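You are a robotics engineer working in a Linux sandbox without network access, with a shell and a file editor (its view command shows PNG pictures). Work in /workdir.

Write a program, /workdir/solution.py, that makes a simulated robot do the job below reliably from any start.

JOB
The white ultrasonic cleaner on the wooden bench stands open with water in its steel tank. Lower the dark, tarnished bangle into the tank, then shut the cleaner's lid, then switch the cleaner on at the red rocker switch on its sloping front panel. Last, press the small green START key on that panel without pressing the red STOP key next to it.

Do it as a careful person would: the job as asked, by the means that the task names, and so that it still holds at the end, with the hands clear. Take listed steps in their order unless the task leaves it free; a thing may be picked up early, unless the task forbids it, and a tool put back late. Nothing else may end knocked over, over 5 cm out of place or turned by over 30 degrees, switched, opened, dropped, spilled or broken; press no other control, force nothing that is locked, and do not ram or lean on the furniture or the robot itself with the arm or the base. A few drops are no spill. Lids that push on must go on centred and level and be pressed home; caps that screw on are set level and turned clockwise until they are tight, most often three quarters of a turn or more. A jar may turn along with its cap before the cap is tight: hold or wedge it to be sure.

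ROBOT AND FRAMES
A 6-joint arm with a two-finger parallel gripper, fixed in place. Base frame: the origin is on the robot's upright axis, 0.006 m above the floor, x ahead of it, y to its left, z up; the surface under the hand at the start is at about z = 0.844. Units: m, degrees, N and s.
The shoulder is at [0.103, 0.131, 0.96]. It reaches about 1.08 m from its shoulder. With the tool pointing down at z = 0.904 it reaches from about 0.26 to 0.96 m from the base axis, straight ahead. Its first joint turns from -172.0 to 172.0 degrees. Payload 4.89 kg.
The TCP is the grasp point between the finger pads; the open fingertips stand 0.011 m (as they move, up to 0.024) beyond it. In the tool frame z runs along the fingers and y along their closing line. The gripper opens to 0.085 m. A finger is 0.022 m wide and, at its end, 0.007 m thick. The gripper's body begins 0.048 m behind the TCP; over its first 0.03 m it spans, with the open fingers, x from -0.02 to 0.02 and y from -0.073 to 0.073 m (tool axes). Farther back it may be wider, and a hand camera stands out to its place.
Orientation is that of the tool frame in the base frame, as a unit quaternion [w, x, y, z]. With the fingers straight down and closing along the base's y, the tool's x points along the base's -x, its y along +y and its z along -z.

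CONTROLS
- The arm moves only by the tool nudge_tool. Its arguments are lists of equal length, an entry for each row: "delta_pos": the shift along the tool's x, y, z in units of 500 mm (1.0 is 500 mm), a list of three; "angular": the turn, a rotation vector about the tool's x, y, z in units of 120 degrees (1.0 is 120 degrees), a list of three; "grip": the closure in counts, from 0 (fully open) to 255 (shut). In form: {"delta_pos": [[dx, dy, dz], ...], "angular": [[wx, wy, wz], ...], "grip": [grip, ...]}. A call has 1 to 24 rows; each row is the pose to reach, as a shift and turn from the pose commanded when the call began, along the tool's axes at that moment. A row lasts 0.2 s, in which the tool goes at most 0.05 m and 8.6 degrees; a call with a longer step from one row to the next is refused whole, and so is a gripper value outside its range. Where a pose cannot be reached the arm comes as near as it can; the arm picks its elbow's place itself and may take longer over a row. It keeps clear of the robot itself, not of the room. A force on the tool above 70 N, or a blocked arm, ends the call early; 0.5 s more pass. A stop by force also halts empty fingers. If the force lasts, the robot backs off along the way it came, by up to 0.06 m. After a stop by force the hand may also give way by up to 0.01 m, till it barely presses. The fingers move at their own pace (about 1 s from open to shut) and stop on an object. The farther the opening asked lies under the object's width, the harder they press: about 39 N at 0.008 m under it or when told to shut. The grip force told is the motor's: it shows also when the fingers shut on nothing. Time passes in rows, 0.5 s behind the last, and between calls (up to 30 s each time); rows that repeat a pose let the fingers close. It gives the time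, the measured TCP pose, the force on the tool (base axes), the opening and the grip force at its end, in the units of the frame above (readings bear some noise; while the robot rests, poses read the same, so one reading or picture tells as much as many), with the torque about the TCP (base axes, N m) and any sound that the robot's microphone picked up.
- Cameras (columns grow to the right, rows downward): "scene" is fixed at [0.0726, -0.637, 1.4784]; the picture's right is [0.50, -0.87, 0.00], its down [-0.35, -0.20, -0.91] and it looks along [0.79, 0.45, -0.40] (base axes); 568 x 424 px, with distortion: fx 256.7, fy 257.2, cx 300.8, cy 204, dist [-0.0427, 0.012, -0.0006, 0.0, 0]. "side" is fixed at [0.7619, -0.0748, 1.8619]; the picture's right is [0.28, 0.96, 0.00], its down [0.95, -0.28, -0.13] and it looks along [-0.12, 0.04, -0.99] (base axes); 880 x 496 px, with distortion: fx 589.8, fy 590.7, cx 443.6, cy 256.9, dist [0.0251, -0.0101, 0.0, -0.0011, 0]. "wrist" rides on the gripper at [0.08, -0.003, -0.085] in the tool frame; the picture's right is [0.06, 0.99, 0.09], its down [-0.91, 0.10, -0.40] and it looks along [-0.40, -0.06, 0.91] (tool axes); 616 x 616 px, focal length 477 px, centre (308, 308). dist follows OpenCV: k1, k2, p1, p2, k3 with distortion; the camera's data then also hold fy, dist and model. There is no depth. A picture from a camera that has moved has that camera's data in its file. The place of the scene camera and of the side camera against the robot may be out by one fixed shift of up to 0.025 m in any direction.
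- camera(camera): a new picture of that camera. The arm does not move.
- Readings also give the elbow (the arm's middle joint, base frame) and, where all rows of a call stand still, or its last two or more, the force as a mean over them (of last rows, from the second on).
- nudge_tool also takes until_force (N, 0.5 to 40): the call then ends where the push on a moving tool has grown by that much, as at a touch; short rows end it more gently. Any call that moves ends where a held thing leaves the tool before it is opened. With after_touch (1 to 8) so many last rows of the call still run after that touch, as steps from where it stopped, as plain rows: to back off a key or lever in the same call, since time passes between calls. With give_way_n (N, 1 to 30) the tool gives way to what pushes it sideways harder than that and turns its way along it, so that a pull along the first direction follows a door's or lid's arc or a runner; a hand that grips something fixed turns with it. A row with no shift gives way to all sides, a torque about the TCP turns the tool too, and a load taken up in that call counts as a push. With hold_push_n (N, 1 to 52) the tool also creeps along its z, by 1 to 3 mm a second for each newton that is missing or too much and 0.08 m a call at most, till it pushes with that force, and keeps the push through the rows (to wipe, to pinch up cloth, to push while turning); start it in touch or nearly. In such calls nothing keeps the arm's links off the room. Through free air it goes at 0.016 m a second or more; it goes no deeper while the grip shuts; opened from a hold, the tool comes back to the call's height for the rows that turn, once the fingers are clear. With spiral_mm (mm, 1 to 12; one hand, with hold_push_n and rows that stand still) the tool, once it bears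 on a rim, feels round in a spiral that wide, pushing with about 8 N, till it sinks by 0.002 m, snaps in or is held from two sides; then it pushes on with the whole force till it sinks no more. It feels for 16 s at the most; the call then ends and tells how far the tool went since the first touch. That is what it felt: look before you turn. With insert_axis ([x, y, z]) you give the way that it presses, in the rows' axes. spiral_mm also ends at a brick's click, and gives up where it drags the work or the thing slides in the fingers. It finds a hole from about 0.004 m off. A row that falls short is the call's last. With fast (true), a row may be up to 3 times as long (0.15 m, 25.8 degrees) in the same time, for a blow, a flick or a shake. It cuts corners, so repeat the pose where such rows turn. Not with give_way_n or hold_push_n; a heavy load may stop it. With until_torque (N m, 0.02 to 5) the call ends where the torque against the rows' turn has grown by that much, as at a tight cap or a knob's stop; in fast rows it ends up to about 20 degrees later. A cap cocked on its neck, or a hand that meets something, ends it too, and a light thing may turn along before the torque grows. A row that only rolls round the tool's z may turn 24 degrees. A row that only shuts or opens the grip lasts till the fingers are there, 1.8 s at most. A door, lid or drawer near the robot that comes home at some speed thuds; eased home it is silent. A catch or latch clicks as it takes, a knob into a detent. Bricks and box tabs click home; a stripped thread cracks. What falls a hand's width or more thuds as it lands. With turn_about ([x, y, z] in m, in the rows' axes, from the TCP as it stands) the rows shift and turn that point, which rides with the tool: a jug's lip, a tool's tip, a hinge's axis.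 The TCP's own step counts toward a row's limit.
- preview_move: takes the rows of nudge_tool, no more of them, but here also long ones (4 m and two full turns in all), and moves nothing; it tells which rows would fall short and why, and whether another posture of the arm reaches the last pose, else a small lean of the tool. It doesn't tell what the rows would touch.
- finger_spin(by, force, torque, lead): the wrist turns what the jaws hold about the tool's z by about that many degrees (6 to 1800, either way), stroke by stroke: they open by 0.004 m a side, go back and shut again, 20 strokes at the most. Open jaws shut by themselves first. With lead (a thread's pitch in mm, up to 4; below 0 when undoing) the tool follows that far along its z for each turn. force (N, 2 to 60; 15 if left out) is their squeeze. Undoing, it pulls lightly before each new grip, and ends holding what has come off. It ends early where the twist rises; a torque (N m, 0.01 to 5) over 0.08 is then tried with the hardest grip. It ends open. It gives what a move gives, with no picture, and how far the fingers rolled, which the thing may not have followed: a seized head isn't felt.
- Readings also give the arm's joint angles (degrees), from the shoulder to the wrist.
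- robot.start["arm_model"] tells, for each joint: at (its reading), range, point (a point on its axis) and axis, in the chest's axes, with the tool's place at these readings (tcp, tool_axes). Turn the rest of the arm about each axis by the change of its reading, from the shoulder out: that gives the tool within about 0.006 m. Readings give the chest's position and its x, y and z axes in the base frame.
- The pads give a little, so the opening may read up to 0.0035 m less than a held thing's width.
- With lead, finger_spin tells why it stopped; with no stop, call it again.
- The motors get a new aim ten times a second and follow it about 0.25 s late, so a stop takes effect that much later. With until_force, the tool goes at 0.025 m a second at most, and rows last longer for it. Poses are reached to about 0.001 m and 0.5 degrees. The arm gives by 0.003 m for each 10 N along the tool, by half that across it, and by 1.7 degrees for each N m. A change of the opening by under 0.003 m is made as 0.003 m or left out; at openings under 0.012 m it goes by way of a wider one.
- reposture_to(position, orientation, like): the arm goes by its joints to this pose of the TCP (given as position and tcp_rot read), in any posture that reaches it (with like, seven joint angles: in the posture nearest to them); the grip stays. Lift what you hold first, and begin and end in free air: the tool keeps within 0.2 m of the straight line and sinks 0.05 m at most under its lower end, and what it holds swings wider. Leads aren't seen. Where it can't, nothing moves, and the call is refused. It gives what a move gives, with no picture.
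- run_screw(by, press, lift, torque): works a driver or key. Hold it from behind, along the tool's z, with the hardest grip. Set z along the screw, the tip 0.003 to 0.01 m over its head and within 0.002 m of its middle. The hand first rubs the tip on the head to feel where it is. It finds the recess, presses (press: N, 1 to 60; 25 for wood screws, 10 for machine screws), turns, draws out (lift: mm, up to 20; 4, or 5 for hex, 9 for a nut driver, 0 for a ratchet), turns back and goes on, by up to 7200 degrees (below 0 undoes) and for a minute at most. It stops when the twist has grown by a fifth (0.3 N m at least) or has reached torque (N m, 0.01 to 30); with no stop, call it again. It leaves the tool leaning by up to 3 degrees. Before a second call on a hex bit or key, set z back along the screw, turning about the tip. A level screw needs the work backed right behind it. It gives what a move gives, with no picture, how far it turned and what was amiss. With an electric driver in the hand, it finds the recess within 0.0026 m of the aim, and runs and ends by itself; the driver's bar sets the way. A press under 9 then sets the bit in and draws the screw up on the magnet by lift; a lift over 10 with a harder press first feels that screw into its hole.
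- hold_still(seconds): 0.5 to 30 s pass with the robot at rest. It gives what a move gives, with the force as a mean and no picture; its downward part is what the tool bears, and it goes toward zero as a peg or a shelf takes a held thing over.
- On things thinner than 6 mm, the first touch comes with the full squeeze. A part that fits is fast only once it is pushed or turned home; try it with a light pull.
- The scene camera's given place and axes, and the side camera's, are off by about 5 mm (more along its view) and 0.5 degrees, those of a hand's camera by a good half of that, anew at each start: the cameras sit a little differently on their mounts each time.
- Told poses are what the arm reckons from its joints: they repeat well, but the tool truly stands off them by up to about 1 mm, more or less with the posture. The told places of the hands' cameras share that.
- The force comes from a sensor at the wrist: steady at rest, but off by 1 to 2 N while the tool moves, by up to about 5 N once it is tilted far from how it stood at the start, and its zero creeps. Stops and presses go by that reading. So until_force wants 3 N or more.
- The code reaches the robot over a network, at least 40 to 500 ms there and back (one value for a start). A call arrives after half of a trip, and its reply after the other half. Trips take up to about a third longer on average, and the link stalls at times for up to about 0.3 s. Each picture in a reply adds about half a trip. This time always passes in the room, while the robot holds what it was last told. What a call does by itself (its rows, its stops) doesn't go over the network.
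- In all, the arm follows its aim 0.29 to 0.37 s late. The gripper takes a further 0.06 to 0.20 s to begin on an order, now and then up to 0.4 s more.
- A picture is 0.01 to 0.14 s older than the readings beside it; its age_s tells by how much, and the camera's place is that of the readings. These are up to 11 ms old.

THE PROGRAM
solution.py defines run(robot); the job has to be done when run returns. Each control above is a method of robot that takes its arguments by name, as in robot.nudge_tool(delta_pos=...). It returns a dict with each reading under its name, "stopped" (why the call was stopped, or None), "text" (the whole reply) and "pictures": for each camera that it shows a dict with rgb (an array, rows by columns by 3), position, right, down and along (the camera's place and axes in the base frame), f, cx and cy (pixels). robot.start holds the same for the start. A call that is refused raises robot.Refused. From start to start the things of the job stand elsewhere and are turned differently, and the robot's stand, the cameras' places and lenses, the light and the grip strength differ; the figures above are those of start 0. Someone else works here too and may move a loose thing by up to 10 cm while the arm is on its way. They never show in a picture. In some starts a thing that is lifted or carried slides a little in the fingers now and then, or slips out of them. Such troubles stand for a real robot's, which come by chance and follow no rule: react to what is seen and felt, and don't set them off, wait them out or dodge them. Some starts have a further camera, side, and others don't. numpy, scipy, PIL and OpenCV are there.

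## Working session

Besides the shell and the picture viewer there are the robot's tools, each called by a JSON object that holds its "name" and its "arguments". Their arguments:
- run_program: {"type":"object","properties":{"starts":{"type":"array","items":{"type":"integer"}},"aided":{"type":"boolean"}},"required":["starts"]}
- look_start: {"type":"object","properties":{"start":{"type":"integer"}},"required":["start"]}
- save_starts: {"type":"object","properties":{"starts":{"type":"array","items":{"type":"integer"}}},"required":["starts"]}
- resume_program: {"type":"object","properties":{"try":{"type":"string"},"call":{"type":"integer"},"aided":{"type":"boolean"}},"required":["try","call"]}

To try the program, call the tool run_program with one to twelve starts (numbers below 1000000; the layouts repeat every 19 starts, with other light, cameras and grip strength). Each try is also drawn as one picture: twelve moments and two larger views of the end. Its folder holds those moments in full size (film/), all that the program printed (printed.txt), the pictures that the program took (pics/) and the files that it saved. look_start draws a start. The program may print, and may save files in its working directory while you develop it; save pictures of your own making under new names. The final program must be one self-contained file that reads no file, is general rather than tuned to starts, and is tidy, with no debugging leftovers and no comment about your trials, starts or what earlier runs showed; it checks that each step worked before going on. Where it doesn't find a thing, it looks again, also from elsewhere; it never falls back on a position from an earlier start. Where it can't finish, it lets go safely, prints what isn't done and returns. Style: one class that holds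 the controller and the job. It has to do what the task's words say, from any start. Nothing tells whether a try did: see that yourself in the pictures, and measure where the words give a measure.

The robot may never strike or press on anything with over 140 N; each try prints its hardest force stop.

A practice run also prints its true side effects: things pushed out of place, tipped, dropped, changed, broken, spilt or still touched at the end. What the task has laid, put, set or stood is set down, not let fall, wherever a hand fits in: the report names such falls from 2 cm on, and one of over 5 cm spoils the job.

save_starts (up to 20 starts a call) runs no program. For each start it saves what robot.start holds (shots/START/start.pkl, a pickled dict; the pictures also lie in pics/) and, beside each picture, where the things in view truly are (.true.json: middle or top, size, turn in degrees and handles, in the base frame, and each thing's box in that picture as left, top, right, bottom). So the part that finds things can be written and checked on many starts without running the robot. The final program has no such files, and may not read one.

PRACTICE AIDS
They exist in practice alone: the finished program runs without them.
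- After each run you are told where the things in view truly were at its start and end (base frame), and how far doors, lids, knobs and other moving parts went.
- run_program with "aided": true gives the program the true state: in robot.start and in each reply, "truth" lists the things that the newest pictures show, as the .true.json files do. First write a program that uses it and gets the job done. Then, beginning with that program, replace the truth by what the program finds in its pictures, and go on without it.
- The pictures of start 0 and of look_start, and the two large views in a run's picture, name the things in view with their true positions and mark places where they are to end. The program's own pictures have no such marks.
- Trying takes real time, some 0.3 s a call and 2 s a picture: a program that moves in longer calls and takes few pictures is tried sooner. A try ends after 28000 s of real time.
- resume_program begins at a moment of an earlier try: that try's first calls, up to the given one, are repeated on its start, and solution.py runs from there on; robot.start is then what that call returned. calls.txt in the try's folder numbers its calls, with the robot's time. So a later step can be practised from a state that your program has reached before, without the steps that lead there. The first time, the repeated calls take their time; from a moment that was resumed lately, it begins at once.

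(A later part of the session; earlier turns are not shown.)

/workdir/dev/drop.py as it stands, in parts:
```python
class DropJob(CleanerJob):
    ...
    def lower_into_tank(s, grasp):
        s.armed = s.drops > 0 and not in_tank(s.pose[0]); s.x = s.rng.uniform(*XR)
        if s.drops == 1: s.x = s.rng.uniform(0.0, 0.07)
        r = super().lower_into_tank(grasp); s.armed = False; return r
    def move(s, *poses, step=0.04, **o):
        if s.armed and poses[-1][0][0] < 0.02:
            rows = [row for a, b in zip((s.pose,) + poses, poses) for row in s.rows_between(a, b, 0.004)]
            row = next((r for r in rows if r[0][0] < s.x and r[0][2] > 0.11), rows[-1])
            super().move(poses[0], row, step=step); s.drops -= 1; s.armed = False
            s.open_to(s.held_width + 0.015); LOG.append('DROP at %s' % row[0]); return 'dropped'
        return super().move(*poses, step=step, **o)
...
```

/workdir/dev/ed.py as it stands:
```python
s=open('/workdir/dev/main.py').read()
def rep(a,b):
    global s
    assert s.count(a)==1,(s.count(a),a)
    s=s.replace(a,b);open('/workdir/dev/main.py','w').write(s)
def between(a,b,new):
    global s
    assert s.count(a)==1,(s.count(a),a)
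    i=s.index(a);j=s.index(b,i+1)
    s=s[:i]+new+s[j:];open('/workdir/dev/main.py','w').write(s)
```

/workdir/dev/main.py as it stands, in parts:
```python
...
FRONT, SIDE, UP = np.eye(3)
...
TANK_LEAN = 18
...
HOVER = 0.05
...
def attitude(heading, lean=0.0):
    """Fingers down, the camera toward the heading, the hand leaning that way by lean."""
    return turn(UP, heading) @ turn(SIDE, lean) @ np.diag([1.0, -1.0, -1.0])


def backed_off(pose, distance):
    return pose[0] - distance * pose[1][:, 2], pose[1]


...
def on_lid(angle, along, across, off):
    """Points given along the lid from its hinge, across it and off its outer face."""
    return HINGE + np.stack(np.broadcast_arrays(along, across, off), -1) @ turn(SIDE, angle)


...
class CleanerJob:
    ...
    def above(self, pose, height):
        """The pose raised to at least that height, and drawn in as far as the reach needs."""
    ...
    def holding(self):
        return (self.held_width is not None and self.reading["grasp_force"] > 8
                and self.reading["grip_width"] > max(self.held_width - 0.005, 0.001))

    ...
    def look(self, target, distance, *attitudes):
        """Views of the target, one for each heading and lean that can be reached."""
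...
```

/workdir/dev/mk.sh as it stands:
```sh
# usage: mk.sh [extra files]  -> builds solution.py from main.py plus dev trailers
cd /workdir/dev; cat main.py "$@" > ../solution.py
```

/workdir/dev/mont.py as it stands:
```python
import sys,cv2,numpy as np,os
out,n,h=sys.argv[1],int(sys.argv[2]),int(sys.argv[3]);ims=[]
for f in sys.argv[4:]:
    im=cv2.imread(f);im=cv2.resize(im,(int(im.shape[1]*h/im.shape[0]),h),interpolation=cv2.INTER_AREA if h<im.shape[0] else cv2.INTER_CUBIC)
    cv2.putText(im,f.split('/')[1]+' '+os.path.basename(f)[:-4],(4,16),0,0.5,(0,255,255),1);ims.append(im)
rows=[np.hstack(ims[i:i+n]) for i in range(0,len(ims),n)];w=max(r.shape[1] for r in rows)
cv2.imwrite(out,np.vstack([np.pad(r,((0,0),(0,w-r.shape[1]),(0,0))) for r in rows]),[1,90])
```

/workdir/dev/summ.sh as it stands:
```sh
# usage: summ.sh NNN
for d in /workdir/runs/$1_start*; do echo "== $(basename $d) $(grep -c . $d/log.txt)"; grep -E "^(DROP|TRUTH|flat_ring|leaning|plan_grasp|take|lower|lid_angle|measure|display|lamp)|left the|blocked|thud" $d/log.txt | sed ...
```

View /workdir/viz/a.jpg

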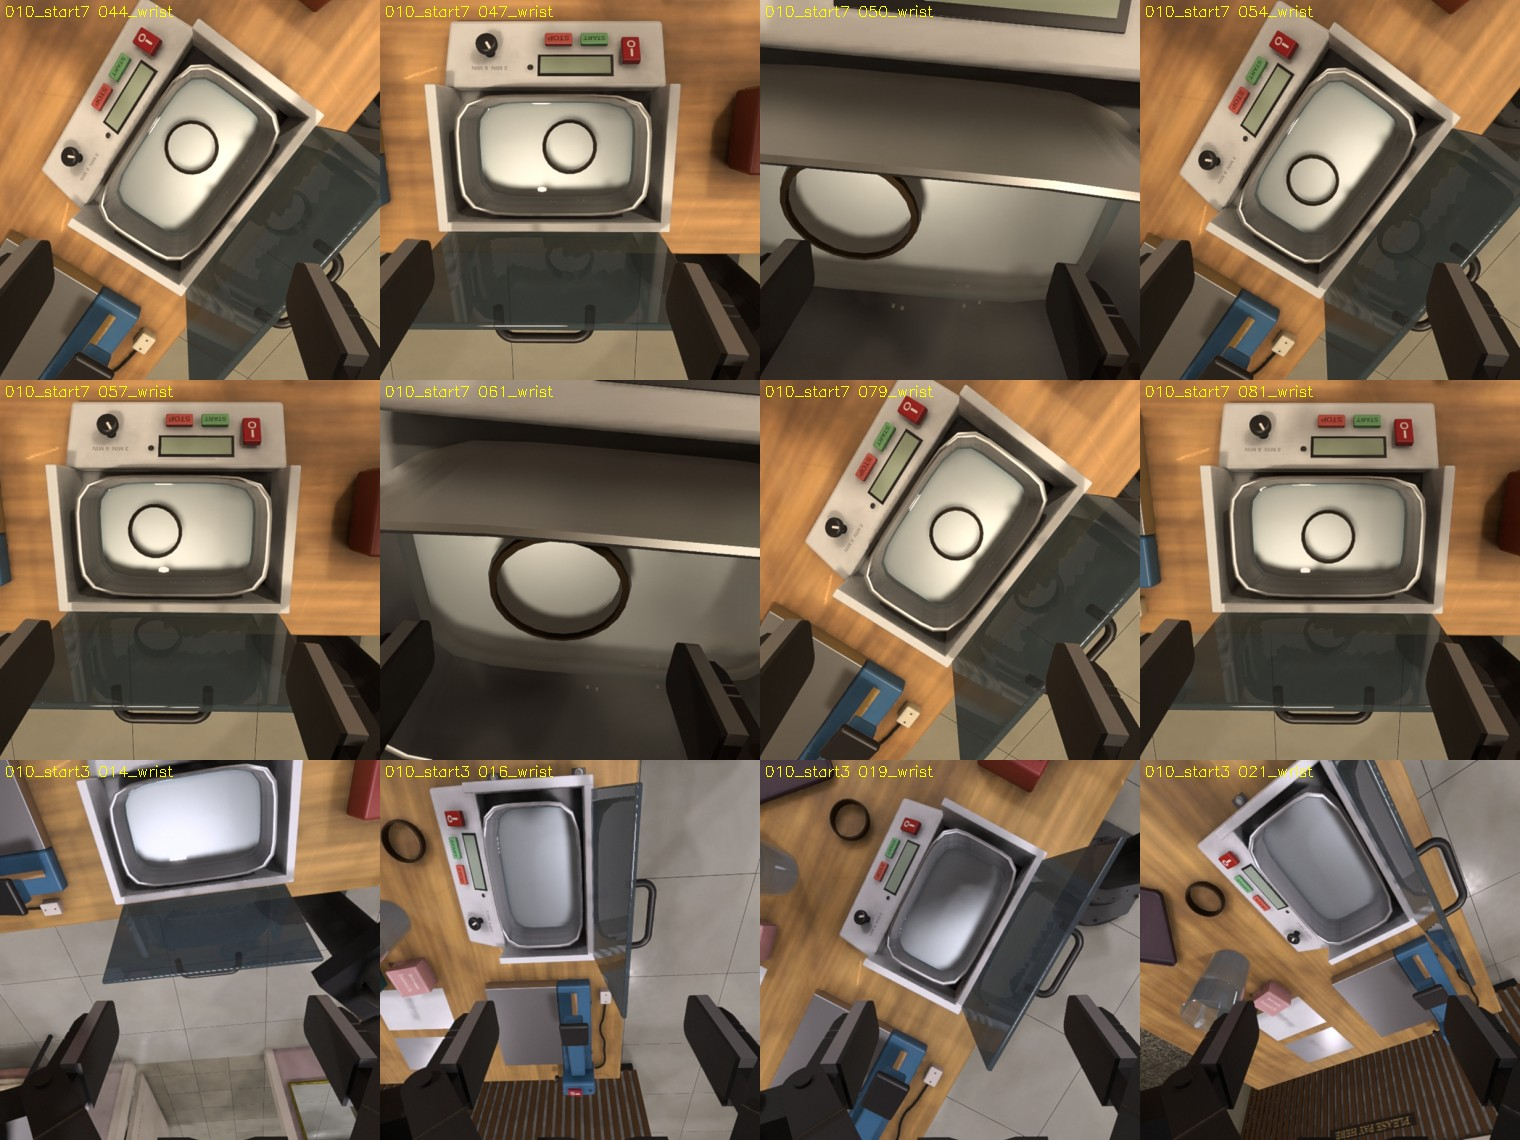

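```bash
cd /workdir/dev && python3 - <<'E'
from ed import *
between("        for aim, attitudes in ((expected,","            angle = lid_angle",'''        for aim, attitudes in ((expected, ((-5, 10 - expected / 4), (-90, 5))),
                               (55, ((-60, -18), (-120, 15)))):
            views += self.look(on_lid(aim, 0.11, 0, 0), 0.3, *attitudes)
''')
between("    def lower_into_tank","        if not self.holding() or",'''    def lower_into_tank(self, grasp):
        """Lift the bangle over the tank and lower it till it bears on the floor."""
        leaning = attitude(0, TANK_LEAN)
        floor = -leaning @ (grasp["offset"] * SIDE) / 2
        hover = backed_off(self.pose, HOVER)
        way = [self.above(hover, grasp["height"])]
        if hover[1][0, 0] < np.cos(np.radians(40)):
            way.append(self.above((way[0][0], attitude(-25)), grasp["height"]))
        way.append((floor + grasp["height"] * UP, leaning))
        if self.move(hover, step=0.02) or self.move(*way, step=0.03):
            return False
''')
E
cat > one.py <<'E'
class One(DropJob):
    drops = 1
JOB = One
E
sh mk.sh trace.py drop.py one.py; cd ..; python3 -c "import solution; print('ok')"
```

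```text
ok
```

{"name": "run_program", "arguments": {"starts": [10,13,16], "aided": true}}

```text
start 10: the program ran to its end; ended at 112 s after 69 calls; force stops 0; side effects: dull gold bangle was dropped, not set down; bangle was let fall 8 cm into its place; picture: runs/011_start10/film.png
truly, at the start (base frame, m): bangle middle [0.779, -0.146, 0.849], turned -73.0 degrees; cleaner tank top [0.653, 0.034, 0.874], turned 50.0 degrees; ultrasonic cleaner lid middle [0.587, 0.089, 1.036], turned to 91.2 degrees (shut 0.0, open 100.0); ultrasonic cleaner power switch middle [0.689, -0.116, 0.884], turned to -7.0 degrees (shut -7.0, open 7.0); ultrasonic cleaner start key middle [0.728, -0.091, 0.875], slid to -0.0 (shut 0.0, open 0.003); ultrasonic cleaner stop key middle [0.756, -0.058, 0.875], slid to -0.0 (shut 0.0, open 0.003); foil press lever middle [0.415, -0.38, 1.123], turned to -0.0 degrees (shut 0.0, open 70.0); foil press ram middle [0.452, -0.358, 0.968], slid to -0.0 (shut 0.0, open 0.042); foil press bed middle [0.452, -0.358, 0.875], slid to -0.0 (shut 0.0, open 0.007); foil press power switch middle [0.512, -0.2, 0.905], turned to -7.0 degrees (shut -7.0, open 7.0); snap press lever middle [0.204, -0.633, 1.114], turned to -0.0 degrees (shut 0.0, open 70.0)
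truly, at the end (base frame, m): bangle middle [0.652, 0.035, 0.883], turned 113.0 degrees; cleaner tank top [0.653, 0.034, 0.874], turned 50.0 degrees; ultrasonic cleaner lid middle [0.587, 0.089, 1.036], turned to 91.2 degrees (shut 0.0, open 100.0); ultrasonic cleaner power switch middle [0.689, -0.116, 0.884], turned to -7.0 degrees (shut -7.0, open 7.0); ultrasonic cleaner start key middle [0.728, -0.091, 0.875], slid to -0.0 (shut 0.0, open 0.003); ultrasonic cleaner stop key middle [0.756, -0.058, 0.875], slid to -0.0 (shut 0.0, open 0.003); ultrasonic cleaner timer dial middle [0.802, 0.013, 0.894], turned to 0.0 degrees (shut 0.0, open 60.0); foil press power switch middle [0.512, -0.2, 0.905], turned to -7.0 degrees (shut -7.0, open 7.0)
truly, parts that move: ultrasonic cleaner lid turns from 0 (shut) to 100 (open) degrees: 91.2 at the start, 91.2 to 91.2 on the way, 91.2 at the end; ultrasonic cleaner power switch turns from -7 (shut) to 7 (open) degrees: -7 at the start, -7 to -7 on the way, -7 at the end; ultrasonic cleaner start key slides from 0 (shut) to 3 (open) mm: -0 at the start, -0 to -0 on the way, -0 at the end; ultrasonic cleaner stop key slides from 0 (shut) to 3 (open) mm: -0 at the start, -0 to -0 on the way, -0 at the end; foil press lever turns from 0 (shut) to 70 (open) degrees: -0 at the start, -0 to -0 on the way, -0 at the end; foil press ram slides from 0 (shut) to 42 (open) mm: -0 at the start, -0 to -0 on the way, -0 at the end; foil press bed slides from 0 (shut) to 7 (open) mm: -0 at the start, -0 to -0 on the way, -0 at the end; foil press power switch turns from -7 (shut) to 7 (open) degrees: -7 at the start, -7 to -7 on the way, -7 at the end
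Stopped: test over, loaded.
Not done: shut the lid, switch the cleaner on, press START.

start 13: the program ran to its end; ended at 133 s after 71 calls; force stops 0; side effects: dull gold bangle was dropped, not set down; bangle was let fall 8 cm into its place; picture: runs/011_start13/film.png
truly, at the start (base frame, m): bangle middle [0.737, -0.285, 0.855], turned -131.0 degrees; cleaner tank top [0.658, -0.073, 0.88], turned 40.0 degrees; ultrasonic cleaner lid middle [0.602, -0.008, 1.041], turned to 90.6 degrees (shut 0.0, open 100.0); ultrasonic cleaner power switch middle [0.668, -0.226, 0.89], turned to -7.0 degrees (shut -7.0, open 7.0); ultrasonic cleaner start key middle [0.71, -0.209, 0.881], slid to -0.0 (shut 0.0, open 0.003); ultrasonic cleaner stop key middle [0.744, -0.18, 0.881], slid to -0.0 (shut 0.0, open 0.003); foil press lever middle [0.353, -0.44, 1.128], turned to -0.0 degrees (shut 0.0, open 70.0); foil press ram middle [0.393, -0.425, 0.973], slid to -0.0 (shut 0.0, open 0.042); foil press power switch middle [0.479, -0.28, 0.91], turned to -7.0 degrees (shut -7.0, open 7.0); foil press bed middle [0.393, -0.425, 0.881], slid to -0.0 (shut 0.0, open 0.007)
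truly, at the end (base frame, m): bangle middle [0.652, -0.067, 0.889], turned -127.0 degrees; cleaner tank top [0.658, -0.073, 0.88], turned 40.0 degrees; ultrasonic cleaner lid middle [0.602, -0.008, 1.041], turned to 90.6 degrees (shut 0.0, open 100.0); ultrasonic cleaner power switch middle [0.668, -0.226, 0.89], turned to -7.0 degrees (shut -7.0, open 7.0); ultrasonic cleaner start key middle [0.71, -0.209, 0.881], slid to -0.0 (shut 0.0, open 0.003); ultrasonic cleaner stop key middle [0.744, -0.18, 0.881], slid to -0.0 (shut 0.0, open 0.003); ultrasonic cleaner timer dial middle [0.801, -0.118, 0.899], turned to 0.0 degrees (shut 0.0, open 60.0); foil press power switch middle [0.479, -0.28, 0.91], turned to -7.0 degrees (shut -7.0, open 7.0)
truly, parts that move: ultrasonic cleaner lid turns from 0 (shut) to 100 (open) degrees: 90.6 at the start, 90.6 to 90.6 on the way, 90.6 at the end; ultrasonic cleaner power switch turns from -7 (shut) to 7 (open) degrees: -7 at the start, -7 to -7 on the way, -7 at the end; ultrasonic cleaner start key slides from 0 (shut) to 3 (open) mm: -0 at the start, -0 to -0 on the way, -0 at the end; ultrasonic cleaner stop key slides from 0 (shut) to 3 (open) mm: -0 at the start, -0 to -0 on the way, -0 at the end; foil press lever turns from 0 (shut) to 70 (open) degrees: -0 at the start, -0 to -0 on the way, -0 at the end; foil press ram slides from 0 (shut) to 42 (open) mm: -0 at the start, -0 to -0 on the way, -0 at the end; foil press power switch turns from -7 (shut) to 7 (open) degrees: -7 at the start, -7 to -7 on the way, -7 at the end; foil press bed slides from 0 (shut) to 7 (open) mm: -0 at the start, -0 to -0 on the way, -0 at the end
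Stopped: test over, loaded.
Not done: shut the lid, switch the cleaner on, press START.

start 16: the program ran to its end; ended at 103 s after 71 calls; force stops 0; side effects: dull gold bangle was dropped, not set down; bangle was let fall 8 cm into its place; picture: runs/011_start16/film.png
truly, at the start (base frame, m): bangle middle [0.837, -0.218, 0.867], turned -162.0 degrees; cleaner tank top [0.731, -0.018, 0.892], turned 44.0 degrees; ultrasonic cleaner lid middle [0.673, 0.043, 1.054], turned to 89.5 degrees (shut 0.0, open 100.0); ultrasonic cleaner power switch middle [0.75, -0.17, 0.902], turned to -7.0 degrees (shut -7.0, open 7.0); ultrasonic cleaner start key middle [0.792, -0.15, 0.893], slid to -0.0 (shut 0.0, open 0.003); ultrasonic cleaner stop key middle [0.824, -0.12, 0.893], slid to -0.0 (shut 0.0, open 0.003); foil press lever middle [0.449, -0.402, 1.14], turned to -0.0 degrees (shut 0.0, open 70.0); snap press lever middle [0.211, -0.63, 1.132], turned to -0.0 degrees (shut 0.0, open 70.0); foil press ram middle [0.487, -0.384, 0.985], slid to -0.0 (shut 0.0, open 0.042); snap press ram middle [0.249, -0.613, 0.983], slid to -0.0 (shut 0.0, open 0.042)
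truly, at the end (base frame, m): bangle middle [0.726, -0.013, 0.901], turned -150.0 degrees; cleaner tank top [0.731, -0.018, 0.892], turned 44.0 degrees; ultrasonic cleaner lid middle [0.673, 0.043, 1.054], turned to 89.5 degrees (shut 0.0, open 100.0); ultrasonic cleaner power switch middle [0.75, -0.17, 0.902], turned to -7.0 degrees (shut -7.0, open 7.0); ultrasonic cleaner start key middle [0.792, -0.15, 0.893], slid to -0.0 (shut 0.0, open 0.003); ultrasonic cleaner stop key middle [0.824, -0.12, 0.893], slid to -0.0 (shut 0.0, open 0.003); ultrasonic cleaner timer dial middle [0.877, -0.054, 0.911], turned to 0.0 degrees (shut 0.0, open 60.0); foil press power switch middle [0.565, -0.234, 0.922], turned to -7.0 degrees (shut -7.0, open 7.0)
truly, parts that move: ultrasonic cleaner lid turns from 0 (shut) to 100 (open) degrees: 89.5 at the start, 89.5 to 89.5 on the way, 89.5 at the end; ultrasonic cleaner power switch turns from -7 (shut) to 7 (open) degrees: -7 at the start, -7 to -7 on the way, -7 at the end; ultrasonic cleaner start key slides from 0 (shut) to 3 (open) mm: -0 at the start, -0 to -0 on the way, -0 at the end; ultrasonic cleaner stop key slides from 0 (shut) to 3 (open) mm: -0 at the start, -0 to -0 on the way, -0 at the end; foil press lever turns from 0 (shut) to 70 (open) degrees: -0 at the start, -0 to -0 on the way, -0 at the end; snap press lever turns from 0 (shut) to 70 (open) degrees: -0 at the start, -0 to -0 on the way, -0 at the end; foil press ram slides from 0 (shut) to 42 (open) mm: -0 at the start, -0 to -0 on the way, -0 at the end; snap press ram slides from 0 (shut) to 42 (open) mm: -0 at the start, -0 to -0 on the way, -0 at the end
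Stopped: test over, loaded.
Not done: shut the lid, switch the cleaner on, press START.
```

```bash
cd /workdir; sh dev/summ.sh 011
```

```text
== 011_start10 77
meas True;lid_angle 91.000;flat_ring (0.963,([ 0.2123 -0.0573 -0.0255]));TRUTH [ 0.2118 -0.058 -0.0258] tilt 0;(h=-10 tilt=0 cost=-0.49);take True; . t=44.3 n=1 [ 0.0304 -0.0091 0.1246] w=0.0852 gf=0 q6=-154 el=80 ['heard: thud'];
  DROP at [ 0.0308 -0.0083 0.125 ];low False;flat_ring (0.997,([ 0.0035 -0.0103 0.009 ]));TRUTH [ 0.0038 -0.0109 0.0082] tilt 0;(h=0 tilt=18 off=[0. 0. 0.0129] cost=0.09);take False;flat_ring (0.997,([ 0.0036 -0.0102 0.009 ]));TRUTH [ 0.0038 -0.0109 0.0082] tilt 0;(h=180 tilt=24 off=[0. 0. 0.0129] cost=0.59);take True;low True;flat_ring (0.993,([-0.0013 0.001 0.009 ]));TRUTH [-0.0015 0.0002 0.0082] tilt 0;
== 011_start13 79
meas True;lid_angle 90.500;flat_ring (0.940,([ 0.2137 -0.0773 -0.0255]));TRUTH [ 0.2124 -0.0766 -0.025 ] tilt 0;(h=-10 tilt=0 cost=-0.49);take False;flat_ring (0.925,([ 0.2081 -0.1497 -0.0255]));TRUTH [ 0.207 -0.1494 -0.025 ] tilt 0;flat_ring (0.941,([ 0.2079 -0.15 -0.0255]));TRUTH [ 0.207 -0.1494 -0.025 ] tilt 0;(h=0 tilt=0 cost=-0.49);take True; . t=78.2 n=1 [ 0.0164 -0.0112 0.1245] w=0.0851 gf=0 q6=-156 el=80 ['heard: thud'];
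  DROP at [ 0.0159 -0.0116 0.125 ];low False;flat_ring (0.970,([-0.0155 -0.0091 0.009 ]));TRUTH [-0.0159 -0.0087 0.009 ] tilt 0;(h=0 tilt=18 off=[0. 0. 0.0179] cost=0.44);take True;low True;flat_ring (0.996,([-0.0078 -0.0003 0.009 ]));TRUTH [-0.0088 -0.0003 0.009 ] tilt 0;
== 011_start16 79
meas True;lid_angle 89.500;flat_ring (0.941,([ 0.2181 -0.0629 -0.0255]));TRUTH [ 0.2175 -0.0621 -0.0249] tilt 0;(h=-10 tilt=0 cost=-0.49);take False;flat_ring (0.941,([ 0.2151 -0.1536 -0.0255]));TRUTH [ 0.2138 -0.1541 -0.0249] tilt 0;flat_ring (0.954,([ 0.2149 -0.1541 -0.0255]));TRUTH [ 0.2138 -0.1541 -0.0249] tilt 0;(h=-20 tilt=0 cost=-0.49);take True; . t=59.0 n=1 [ 0.0225 -0.0163 0.124 ] w=0.0853 gf=0 q6=-151 el=64 ['heard: thud'];
  DROP at [ 0.0225 -0.0161 0.125 ];low False;flat_ring (0.997,([-0.0053 -0.0173 0.009 ]));TRUTH [-0.0054 -0.0171 0.0091] tilt 0;(h=0 tilt=18 off=[0. 0. 0.0179] cost=0.44);take True;low True;flat_ring (0.997,([-0.0077 -0.0005 0.009 ]));TRUTH [-0.0072 -0.0001 0.0091] tilt 0;
```

```bash
cd /workdir; grep -A44 "^DROP" runs/011_start10/log.txt | tail -35 | cut -c1-130; F=$(ls runs/011_start10/pics/*wrist.png | sed -n '16p;19p'); G=$(ls runs/011_start13/pics/*wrist.png | sed -n '16p;21p'); python3 dev/mont.py viz/a.jpg 4 380 $F $G
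```

```text
plan_grasp(,([ 0.0035 -0.0103  0.009 ],[0. 0. 1.]),(view,view)) -> grasp(h=0 tilt=18 off=[0.     0.     0.0129] cost=0.09)  [0.8s 
  . t=54.6 n=1  [-0.01   -0.0076  0.3296] w=0.0852 gf=0 q6=-143 el=78 
  . t=57.0 n=8  [ 0.0228 -0.0096  0.068 ] w=0.0852 gf=0 q6=-156 el=85 
   track score 0.34 d=[ 1.3 -0.2  0. ]
  . t=58.1 n=1  [ 0.0219 -0.0106  0.0691] w=0.0852 gf=0 q6=-156 el=85 
take(,([ 0.0035 -0.0103  0.009 ],[0. 0. 1.]),grasp(h=0 tilt=18 off=[0.     0.     0.0129] cost=0.09)) -> False  [0.0s pic14]
  . t=61.3 n=12  [ 0.0029 -0.0068  0.3305] w=0.0852 gf=0 q6=-87 el=66 
  . t=63.9 n=8  [-0.0108 -0.0088  0.3294] w=0.0852 gf=0 q6=-143 el=78 
flat_ring((view,view),[ 0.005  -0.0103  0.    ],0.200) -> (0.997,([ 0.0036 -0.0102  0.009 ],[0. 0. 1.]))  [0.1s pic16]
TRUTH [ 0.0038 -0.0109  0.0082] tilt 0
plan_grasp(,([ 0.0036 -0.0102  0.009 ],[0. 0. 1.]),(view,view)) -> grasp(h=180 tilt=24 off=[0.     0.     0.0129] cost=0.59)  [2.0
  . t=67.2 n=1  [-0.0107 -0.009   0.3294] w=0.0852 gf=0 q6=-143 el=78 
  . t=72.8 n=24  [ 0.0298 -0.0093  0.1604] w=0.0852 gf=0 q6=22 el=70 
  . t=74.2 n=3  [ 0.0293 -0.0101  0.0663] w=0.0852 gf=0 q6=22 el=80 
   track score 0.87 d=[-0.2 -0.1  0. ]
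  . t=76.6 n=7 4 [ 0.0189 -0.0105  0.044 ] w=0.0852 gf=0 q6=22 el=83 
  . t=78.8 n=7 4 [ 0.0086 -0.0106  0.0202] w=0.0852 gf=0 q6=22 el=86 
  . t=80.7 n=11 4 [ 0.0087 -0.0103  0.0142] w=0.0852 gf=0 q6=22 el=86 ['stopped in row 6: TOUCH']
  . t=81.9 n=2 10 [ 0.0109 -0.0108  0.0199] w=0.0852 gf=0 q6=22 el=86 
  . t=83.5 n=1  [ 0.0117 -0.01    0.0201] w=0.0701 gf=34 q6=22 el=86 
take(,([ 0.0036 -0.0102  0.009 ],[0. 0. 1.]),grasp(h=180 tilt=24 off=[0.     0.     0.0129] cost=0.59)) -> True  [0.1s pic17]
  . t=84.8 n=3  [ 0.0321 -0.0102  0.0655] w=0.0701 gf=34 q6=22 el=79 
  . t=90.4 n=24  [ 0.025  -0.0078  0.1253] w=0.0701 gf=34 q6=-133 el=90 
  . t=92.0 n=4  [ 0.0005 -0.0004  0.1251] w=0.0701 gf=34 q6=-154 el=82 
  . t=95.8 n=2 8 [0.0006 0.0005 0.0499] w=0.0701 gf=34 q6=-154 el=89 
  . t=99.9 n=22 9 [-0.0006  0.0005  0.0229] w=0.0701 gf=34 q6=-155 el=91 ['stopped in row 17: TOUCH']
lower_into_tank(,grasp(h=180 tilt=24 off=[0.     0.     0.0129] cost=0.59)) -> True  [0.1s pic17]
  . t=101.3 n=1  [-0.0006  0.0005  0.0229] w=0.0852 gf=0 q6=-155 el=91 
  . t=102.9 n=4  [ 0.0147 -0.0001  0.0709] w=0.0852 gf=0 q6=-155 el=85 
  . t=104.2 n=3  [0.0151 0.0003 0.1596] w=0.0852 gf=0 q6=-155 el=76 
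  . t=105.2 n=1  [0.0151 0.0003 0.1594] w=0.0852 gf=0 q6=-155 el=76 
release(,grasp(h=180 tilt=24 off=[0.     0.     0.0129] cost=0.59)) -> [-0.0046  0.0005  0.0107]  [0.0s pic17]
  . t=107.8 n=9  [0.0028 0.0041 0.3301] w=0.0852 gf=0 q6=-86 el=64 
  . t=110.5 n=8  [-0.0114  0.0015  0.3296] w=0.0852 gf=0 q6=-142 el=77 
flat_ring((view,view),[0.005  0.0005 0.    ],0.200) -> (0.993,([-0.0013  0.001   0.009 ],[0. 0. 1.]))  [0.1s pic19]
```

View /workdir/viz/a.jpg

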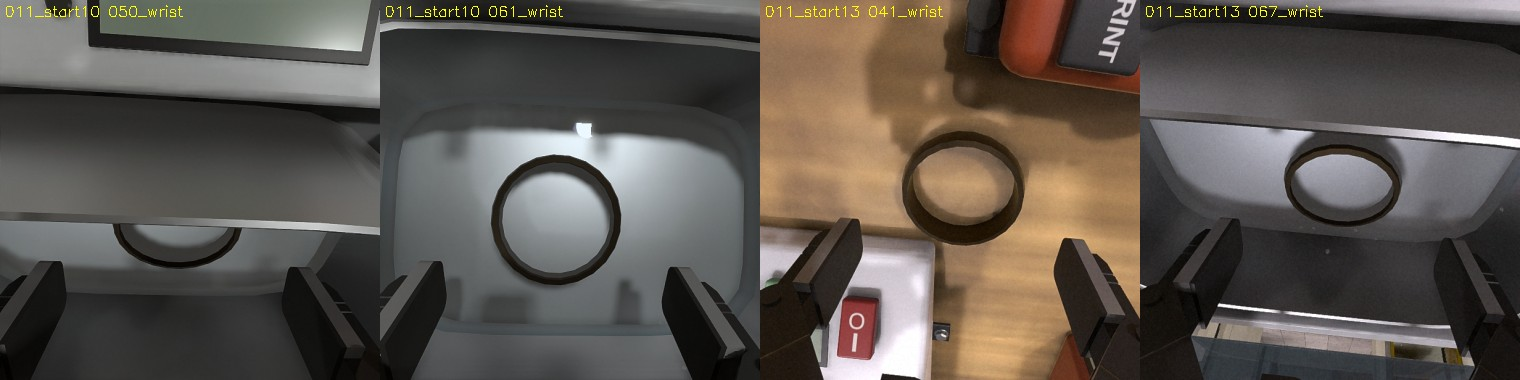

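```bash
cd /workdir && wc -l dev/main.py && sed -n 1,420p dev/main.py
```

```text
953 dev/main.py
"""Put the bangle into the ultrasonic cleaner, shut the lid, switch on and press START.

Everything is found with the wrist camera. Once the cleaner is found, all places are in its
frame: the origin in the middle of the tank's floor, x toward the control panel, y along the
hinge, z up. A pose is a pair of position and rotation matrix; a ring is a pair of centre and
axis. Lengths are in metres, angles in degrees, forces in newtons.
"""
import itertools

import cv2
import numpy as np
from scipy.optimize import least_squares
from scipy.spatial import cKDTree
from scipy.spatial.transform import Rotation

FRONT, SIDE, UP = np.eye(3)

# The robot.
HUB_AHEAD, UPPER_ARM, FOREARM = 0.06, 0.425, 0.392
WRIST_ASIDE, WRIST_LINK, WRIST_TO_TCP = 0.134, 0.1, 0.242
ROLL_LIMIT = 172
FULL_OPENING = 0.085
CAMERA_AT = np.array([0.08, 0.0, -0.083])
CAMERA_AIM = np.array([-0.309, 0.0, 0.951])  # a line of sight that passes the fingers

# The search, in the base frame: the rough height of the panel, and range, bearing and the
# hand's heading against that bearing for each look.
SEARCH_LEVEL = 0.885
SEARCH_LOOKS = ((0.76, -8, -170), (0.72, -8, -50), (0.70, 20, -50), (0.70, -35, -50),
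                (0.95, -8, -90), (0.50, 0, -90), (0.65, 50, -90), (0.65, -65, -90))

# The cleaner's shape.
BENCH = -0.0345
HINGE = np.array([-0.0837, 0.0, 0.0798])
LID_LENGTH, LID_HALF_WIDTH, LID_HALF_THICKNESS, LID_WIDEST = 0.161, 0.12, 0.003, 100
HANDLE_ALONG, HANDLE_OFF, HANDLE_HALF_WIDTH = 0.130, 0.033, 0.035
PANEL_OUT = np.array([np.sin(np.radians(25)), 0.0, np.cos(np.radians(25))])
PANEL_DOWN = np.cross(SIDE, PANEL_OUT)
MARKS = {  # middle; size down the slope and across it
    "start": (np.array([0.1378, -0.048, 0.0010]), (0.016, 0.034)),
    "stop": (np.array([0.1378, -0.004, 0.0010]), (0.016, 0.034)),
    "rocker": (np.array([0.1237, -0.092, 0.0103]), (0.036, 0.022)),
    "display": (np.array([0.1062, -0.025, 0.0137]), (0.029, 0.092)),
    "lamp": (np.array([0.1035, 0.030, 0.0150]), (0.008, 0.008)),
}
PANEL_MIDDLE = np.array([0.12, -0.03, 0.008])
ROCKER_ON_END = np.array([0.1125, -0.092, 0.0215])
START_TOP = np.array([0.1385, -0.048, 0.0045])

# Boxes to keep out of: the machines that are bolted to the bench on both sides of the cleaner.
NEIGHBOURS = (((-0.045, -0.45, BENCH), (0.11, -0.385, 0.195)),  # the foil press
              ((0.055, -0.485, 0.14), (0.11, -0.455, 0.34)),  # its lever
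              ((-0.02, -0.385, BENCH), (0.11, -0.24, 0.04)),  # its control box
              ((-0.1, 0.2, BENCH), (0.04, 0.56, 0.09)))  # the bag sealer

# The bangle's shape.
RING_INNER, RING_OUTER, RING_HALF_HEIGHT = 0.031, 0.034, 0.009
RING_MIDDLE = (RING_INNER + RING_OUTER) / 2
WIDTH_ACROSS, WIDTH_OF_WALL = 0.07, 0.008  # between flat pads

# The hand leans this far toward the panel in the tank, so that the wrist clears the open lid.
TANK_LEAN = 18
OVER_RIM, OVER_CLUTTER, OVER_LID = 0.125, 0.16, 0.30  # heights of the TCP
HOVER = 0.05


# ---------------------------------------------------------------- geometry and pictures

def unit(v):
    return v / np.maximum(np.linalg.norm(v, axis=-1, keepdims=True), 1e-9)


def turn(axis, degrees):
    return Rotation.from_rotvec(np.asarray(axis, float) * degrees, degrees=True).as_matrix()


def attitude(heading, lean=0.0):
    """Fingers down, the camera toward the heading, the hand leaning that way by lean."""
    return turn(UP, heading) @ turn(SIDE, lean) @ np.diag([1.0, -1.0, -1.0])


def backed_off(pose, distance):
    return pose[0] - distance * pose[1][:, 2], pose[1]


def lattice(low, high, pitch):
    ticks = [np.linspace(a, b, int(np.ceil((b - a) / pitch)) + 1) for a, b in zip(low, high)]
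    return np.stack(np.meshgrid(*ticks, indexing="ij"), -1)


def mean_seen(values, least_share):
    """The mean along the last axis without the NaNs; lessened where too few are left."""
    seen = np.isfinite(values).sum(-1)
    return np.nansum(values, -1) / np.maximum(seen, least_share * values.shape[-1])


def tip_length(opening):
    """How far the fingertips stand beyond the TCP: they swing forward as they shut."""
    return np.sqrt(0.057 ** 2 - (opening / 2 - 0.006) ** 2) - 0.0332


def hand_boxes(opening):
    """Boxes in the tool frame round the fingertips, the fingers, their links and the body."""
    gap, tip = opening / 2, tip_length(opening)
    parts = ((0.011, gap, gap + 0.008, tip - 0.018, tip),
             (0.013, gap, gap + 0.017, tip - 0.04, tip - 0.018),
             (0.02, gap - 0.004, gap + 0.031, tip - 0.06, tip - 0.04),
             (0.02, 0.0, (gap + 0.104) / 2, tip - 0.075, tip - 0.06),
             (0.02, 0.0, 0.073, -0.078, tip - 0.075),
             (0.038, 0.0, 0.045, -0.16, -0.078))
    return [(np.array([-x, min(side * inner, side * outer), back]),
             np.array([x, max(side * inner, side * outer), end]))
            for x, inner, outer, back, end in parts for side in (-1, 1)]


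def hand_points(opening):
    camera = (CAMERA_AT + (-0.03, -0.025, -0.05), CAMERA_AT + (0.038, 0.025, 0.01))
    return np.concatenate([lattice(low, high, 0.012).reshape(-1, 3)
                           for low, high in hand_boxes(opening) + [camera]])


def make_view(picture):
    """A pinhole view with logarithmic colours, in which shade only adds a constant."""
    rgb = cv2.GaussianBlur(np.asarray(picture["rgb"], np.float32), (0, 0), 0.8)
    log = np.log(rgb + 8)
    return {"eye": np.array(picture["position"], float),
            "axes": np.array([picture[k] for k in ("right", "down", "along")], float),
            "f": picture["f"], "centre": np.array([picture["cx"], picture["cy"]]) - 0.5,
            "light": np.log(rgb.mean(2) + 8),
            "green": log[..., 1] - log[..., 0],
            "blue": log[..., 2] - log[..., 0]}


def in_frame(view, fit):
    """The view in the cleaner's frame.

    A fit holds the cleaner's x, y, z and heading in the base frame, and then the shift
    and the turn by which the camera sits off its told place on the hand.
    """
    frame = turn(UP, fit[3])
    return dict(view, eye=(view["eye"] + fit[4:7] @ view["axes"] - fit[:3]) @ frame,
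                axes=turn(fit[7:10], 1) @ view["axes"] @ frame)


def project(view, points):
    local = (points - view["eye"]) @ view["axes"].T
    return view["centre"] + view["f"] * local[..., :2] / np.maximum(local[..., 2:], 1e-4)


def on_level(view, pixel, z):
    ray = np.append((pixel - view["centre"]) / view["f"], 1) @ view["axes"]
    return view["eye"] + ray * (z - view["eye"][2]) / min(ray[2], -1e-3)


def sample(image, pixels):
    """The image's values at these pixels, NaN outside of it."""
    flat = np.clip(pixels, -9, 9999).reshape(-1, 2).astype(np.float32)
    padded = np.pad(flat, ((0, -len(flat) % 1024), (0, 0))).reshape(-1, 1024, 2)
    values = cv2.remap(image, padded, None, cv2.INTER_LINEAR, borderValue=float("nan"))
    return values.ravel()[:len(flat)].reshape(pixels.shape[:-1])


def without_hand(view, pose, opening):
    """The view with NaN where it shows the robot's own hand."""
    mask = np.zeros(view["light"].shape, np.uint8)
    for low, high in hand_boxes(opening):
        points = pose[0] + lattice(low - 0.002, high + 0.002, 0.02).reshape(-1, 3) @ pose[1].T
        points = points[(points - view["eye"]) @ view["axes"][2] > 0.01]
        if len(points) > 2:
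            cv2.fillConvexPoly(mask, cv2.convexHull(np.int32(project(view, points))), 1)
    return dict(view, **{channel: np.where(mask, np.float32("nan"), view[channel])
                         for channel in ("light", "green", "blue")})


def blobs(mask, least):
    _, _, stats, middles = cv2.connectedComponentsWithStats(mask.astype(np.uint8))
    return [(m, s[cv2.CC_STAT_AREA]) for m, s in zip(middles[1:], stats[1:])
            if s[cv2.CC_STAT_AREA] >= least]


# ---------------------------------------------------------------- seeing the cleaner

def panel_grid(half_down, half_across, cell):
    rows, columns = round(half_down / cell), round(half_across / cell)
    return np.mgrid[-rows:rows + 1, -columns:columns + 1] * cell


def panel_patch(view, channel, middle, grid):
    points = middle + grid[0][..., None] * PANEL_DOWN + grid[1][..., None] * SIDE
    return sample(view[channel], project(view, points))


def match_mark(view, name, search):
    """The pixel of a mark of the panel near where it is expected, and the match's quality."""
    cell, border = 0.0004, 0.003
    middle, (deep, wide) = MARKS[name]
    down, across = panel_grid(deep / 2 + border, wide / 2 + border, cell)
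    inset = np.minimum(deep / 2 - abs(down), wide / 2 - abs(across))
    if name == "lamp":
        inset = deep / 2 - np.hypot(down, across)
    shape = (inset > 0) & (inset < (0.003 if name == "display" else 1))
    template = cv2.GaussianBlur(np.float32(shape if name == "start" else ~shape), (0, 0), 1.5)
    patch = panel_patch(view, "light" if name in ("display", "lamp") else "green", middle,
                        panel_grid(deep / 2 + border + search, wide / 2 + border + search, cell))
    if np.isnan(patch).any():
        return None, 0.0
    match = cv2.matchTemplate(patch, template, cv2.TM_CCOEFF_NORMED)
    peak = np.unravel_index(match.argmax(), match.shape)
    shift = (np.array(peak) - (np.array(match.shape) - 1) / 2) * cell
    return project(view, middle + shift[0] * PANEL_DOWN + shift[1] * SIDE), match.max()


def find_marks(view, search):
    matches = {name: match_mark(view, name, search) for name in MARKS}
    return {name: pixel for name, (pixel, quality) in matches.items() if quality > 0.6}


def fit_cleaner(sightings, guess):
    """Fit the cleaner's pose and the camera's mount to the marks; also the misfit in pixels."""
    mount_spread = np.array([0.003, 0.003, 0.006, 0.3, 0.3, 0.3])

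    def misses(fit):
        out = []
        for view, marks in sightings:
            points = np.array([MARKS[name][0] for name in marks])
            out.append(project(in_frame(view, fit), points) - list(marks.values()))
        return np.concatenate(out).ravel()

    def residuals(fit):
        return np.concatenate([misses(fit) / 0.6, fit[4:] / mount_spread,
                               [(fit[2] - guess[2]) / 0.02]])

    fit = least_squares(residuals, guess, loss="soft_l1", f_scale=2.0, x_scale="jac").x
    return fit, np.abs(misses(fit)).mean()


def spot_cleaner(view, level):
    """Search a whole view for the panel: a green key with a red key at its side."""
    span = view["f"] / abs(view["eye"][2] - level)
    small = np.clip(view["green"] * 80 + 160, 0, 255).astype(np.uint8)
    tint = (small - cv2.medianBlur(small, int(0.03 * span) * 2 + 1).astype(np.float32)) / 80
    least, most = 0.00008 * span ** 2, 0.0012 * span ** 2
    greens, reds = ([on_level(view, middle, level) for middle, area in blobs(mask, least)
                     if area < most] for mask in (tint > 0.17, tint < -0.25))
    found = []
    for green in greens:
        for red in reds:
            step = red - green
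            if not 0.034 < np.linalg.norm(step) < 0.054:
                continue
            heading = np.degrees(np.arctan2(-step[0], step[1]))
            origin = green - turn(UP, heading) @ MARKS["start"][0]
            fit = np.concatenate([origin, [heading], np.zeros(6)])
            for search, needed in ((0.010, 3), (0.005, 4)):
                marks = find_marks(in_frame(view, fit), search)
                if len(marks) < needed:
                    break
                fit, misfit = fit_cleaner([(view, marks)], fit)
            else:
                if misfit < 1.5:
                    found.append((misfit - len(marks), fit))
    return min(found, key=lambda item: item[0])[1] if found else None


def display_shows_text(view):
    patch = panel_patch(view, "light", MARKS["display"][0], panel_grid(0.007, 0.036, 0.0005))
    return np.mean(patch < np.nanpercentile(patch, 85) - 0.6) > 0.1


def lamp_is_lit(view):
    grid = panel_grid(0.007, 0.007, 0.0005)
    patch = panel_patch(view, "light", MARKS["lamp"][0], grid)
    radius = np.hypot(*grid)
    return np.nanmedian(patch[radius < 0.003]) > np.nanmedian(patch[radius > 0.006]) - 0.25


def on_lid(angle, along, across, off):
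    """Points given along the lid from its hinge, across it and off its outer face."""
    return HINGE + np.stack(np.broadcast_arrays(along, across, off), -1) @ turn(SIDE, angle)


def lid_angle(views):
    """The lid's angle as told by its dark handle, or None where that isn't seen."""
    bend = np.radians(np.linspace(15, 165, 24))
    across = HANDLE_HALF_WIDTH * np.sign(np.cos(bend)) * np.sqrt(abs(np.cos(bend)))
    off = HANDLE_OFF * np.sqrt(np.sin(bend))
    angles = np.arange(-2, LID_WIDEST + 4, 0.5)
    handles = np.array([on_lid(angle, HANDLE_ALONG, across, off) for angle in angles])
    contrasts = []
    for view in views:
        pixels = project(view, handles)
        scale = view["f"] / np.linalg.norm(handles - view["eye"], axis=-1, keepdims=True)
        aside = unit(np.gradient(pixels, axis=1))[..., ::-1] * (1, -1) * scale
        left, bar_left, bar_right, right = (sample(view["light"], pixels + d * aside)
                                            for d in (-0.007, -0.002, 0.002, 0.007))
        contrasts.append(np.tanh(np.minimum(left - bar_left, right - bar_right) / 0.3))
    scores = mean_seen(np.concatenate(contrasts, -1), 0.8 / len(views))
    if scores.max() < 0.4:
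        return None
    near = (scores > 0.8 * scores.max()) & (abs(angles - angles[scores.argmax()]) < 5)
    return angles[near].mean()


def cleaner_points():
    """Points that fill the housing, the tank's wall, the panel and its controls."""
    points = lattice((-0.09, -0.134, BENCH), (0.167, 0.134, 0.08), 0.004).reshape(-1, 3)
    x, y, z = points.T
    over_panel = (points - MARKS["display"][0]) @ PANEL_OUT
    from_core = np.hypot(np.maximum(abs(x) - 0.025, 0), np.maximum(abs(y) - 0.065, 0))
    solid = (x > 0.08) & (over_panel < 0)
    solid |= (x < 0.082) & ((abs(y) > 0.118) | (x < -0.075))
    solid |= (abs(from_core - 0.0415) < 0.0025) & (z < 0.073)
    solid |= (np.hypot(x - 0.128, y - 0.083) < 0.018) & (over_panel < 0.03)
    for name, height in (("start", 0.006), ("stop", 0.006), ("rocker", 0.011)):
        middle, (deep, wide) = MARKS[name]
        solid |= ((abs((points - middle) @ PANEL_DOWN) < deep / 2)
                  & (abs(y - middle[1]) < wide / 2) & (over_panel < height))
    return points[solid]


def lid_points(angle):
    plate = lattice((0, -LID_HALF_WIDTH, 0), (LID_LENGTH, LID_HALF_WIDTH, 0), 0.006)
    handle = lattice((HANDLE_ALONG, -HANDLE_HALF_WIDTH, 0),
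                     (HANDLE_ALONG, HANDLE_HALF_WIDTH, HANDLE_OFF), 0.006)
    return on_lid(angle, *np.concatenate([plate.reshape(-1, 3), handle.reshape(-1, 3)]).T)


def fixtures(lid):
    """A tree of points for all that stands fixed on the bench, with the lid at that angle."""
    neighbours = [lattice(low, high, 0.01).reshape(-1, 3) for low, high in NEIGHBOURS]
    return cKDTree(np.concatenate([cleaner_points(), lid_points(lid)] + neighbours))


def gap_to(tree, points, bound):
    return min(tree.query(points, distance_upper_bound=bound)[0].min(), bound)


def in_tank(point):
    return abs(point[0]) < 0.05 and abs(point[1]) < 0.09 and point[2] < 0.045


def over_cleaner(points):
    return (abs(points[..., 0] - 0.04) < 0.135) & (abs(points[..., 1]) < 0.145)


# ---------------------------------------------------------------- seeing the bangle

def ring_spokes(axes, count):
    """Unit vectors from the centres of rings with these axes to places round their walls."""
    first = unit(np.cross(axes, (0.6, 0.8, 0.0)))[..., None, :]
    second = np.cross(axes[..., None, :], first)
    angles = np.linspace(0, 2 * np.pi, count, endpoint=False)[:, None]
    return np.cos(angles) * first + np.sin(angles) * second


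def ring_scores(views, centres, axes, slack):
    """How well each ring shows as a dark band with both of its edges, from 0 to 1."""
    spokes = ring_spokes(axes, 32)
    wall = centres[:, None] + RING_MIDDLE * spokes
    edges = []
    for view in views:
        middle = project(view, wall)
        normal = unit(np.roll(middle, 1, 1) - np.roll(middle, -1, 1))[..., ::-1] * (1, -1)
        half = sum(abs(((project(view, wall + extent) - middle) * normal).sum(-1, keepdims=True))
                   for extent in ((RING_OUTER - RING_MIDDLE) * spokes,
                                  RING_HALF_HEIGHT * axes[:, None]))
        scale = view["f"] / np.linalg.norm(centres - view["eye"], axis=-1)[:, None, None]
        margin = np.maximum(slack * scale, 2.0)
        for way in (normal, -normal):
            edges.append(sample(view["light"], middle + (half + margin) * way)
                         - sample(view["light"], middle + np.maximum(half - margin, 0) * way))
    return mean_seen(np.tanh(np.concatenate(edges, -1) / 0.35), 0.6)


def refine_ring(views, ring, free, spread=0.004):
    """Climb to the ring that fits best; unless free, it only shifts in its own plane."""
    random = np.random.default_rng(0)
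    centre, axis = ring
    for size in spread * 0.72 ** np.arange(10):
        shifts, tilts = random.normal(0, size, (2, 300 if free else 80, 3))
        shifts[0] = tilts[0] = 0
        if not free:
            shifts, tilts = shifts - np.outer(shifts @ axis, axis), 0 * tilts
        centres, axes = centre + shifts, unit(axis + tilts / RING_OUTER)
        best = np.argsort(-ring_scores(views, centres, axes, max(size, 0.001)))[:3]
        centre, axis = centres[best].mean(0), unit(axes[best].mean(0))
    score = ring_scores(views, centre[None], axis[None], 0.0015)[0]
    return score, (centre, axis if axis[2] > 0 else -axis)


def dark_share(views, points):
    """For each row of points, the share of its sightings that are much darker than usual."""
    shade = np.concatenate([np.nanmedian(view["light"][::4, ::4])
                            - sample(view["light"], project(view, points)) for view in views], -1)
    return mean_seen(np.where(np.isnan(shade), np.nan, shade > 0.4), 0.6)


def best_ring(views, centres, axes, free, tries):
    dark = dark_share(views, centres[:, None] + RING_MIDDLE * ring_spokes(axes, 12))
    keep = np.argsort(-dark)[:min(8000, np.count_nonzero(dark > 0.45))]
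    if not len(keep):
        return 0.0, None
    keep = keep[np.argsort(-ring_scores(views, centres[keep], axes[keep], 0.003))[:tries]]
    return max((refine_ring(views, (centres[i], axes[i]), free) for i in keep),
               key=lambda found: found[0])


def flat_ring(views, near, radius):
    """The best ring that lies flat on the bench or on the tank's floor, with its score."""
    reach = np.array([radius, radius, 0])
    centres = lattice(near - reach, near + reach, 0.003).reshape(-1, 3)
    tank = (abs(centres[:, 0]) < 0.03) & (abs(centres[:, 1]) < 0.07)
    centres[:, 2] = np.where(tank, 0, BENCH) + RING_HALF_HEIGHT
    centres = centres[tank | ~over_cleaner(centres)]
    return best_ring(views, centres, np.tile(UP, (len(centres), 1)), False, 3)


def leaning_ring(views, near, radius):
    """The best ring of any slant, through places that are dark in every view."""
    places = lattice((near[0] - radius, near[1] - radius, BENCH + 0.003),
```

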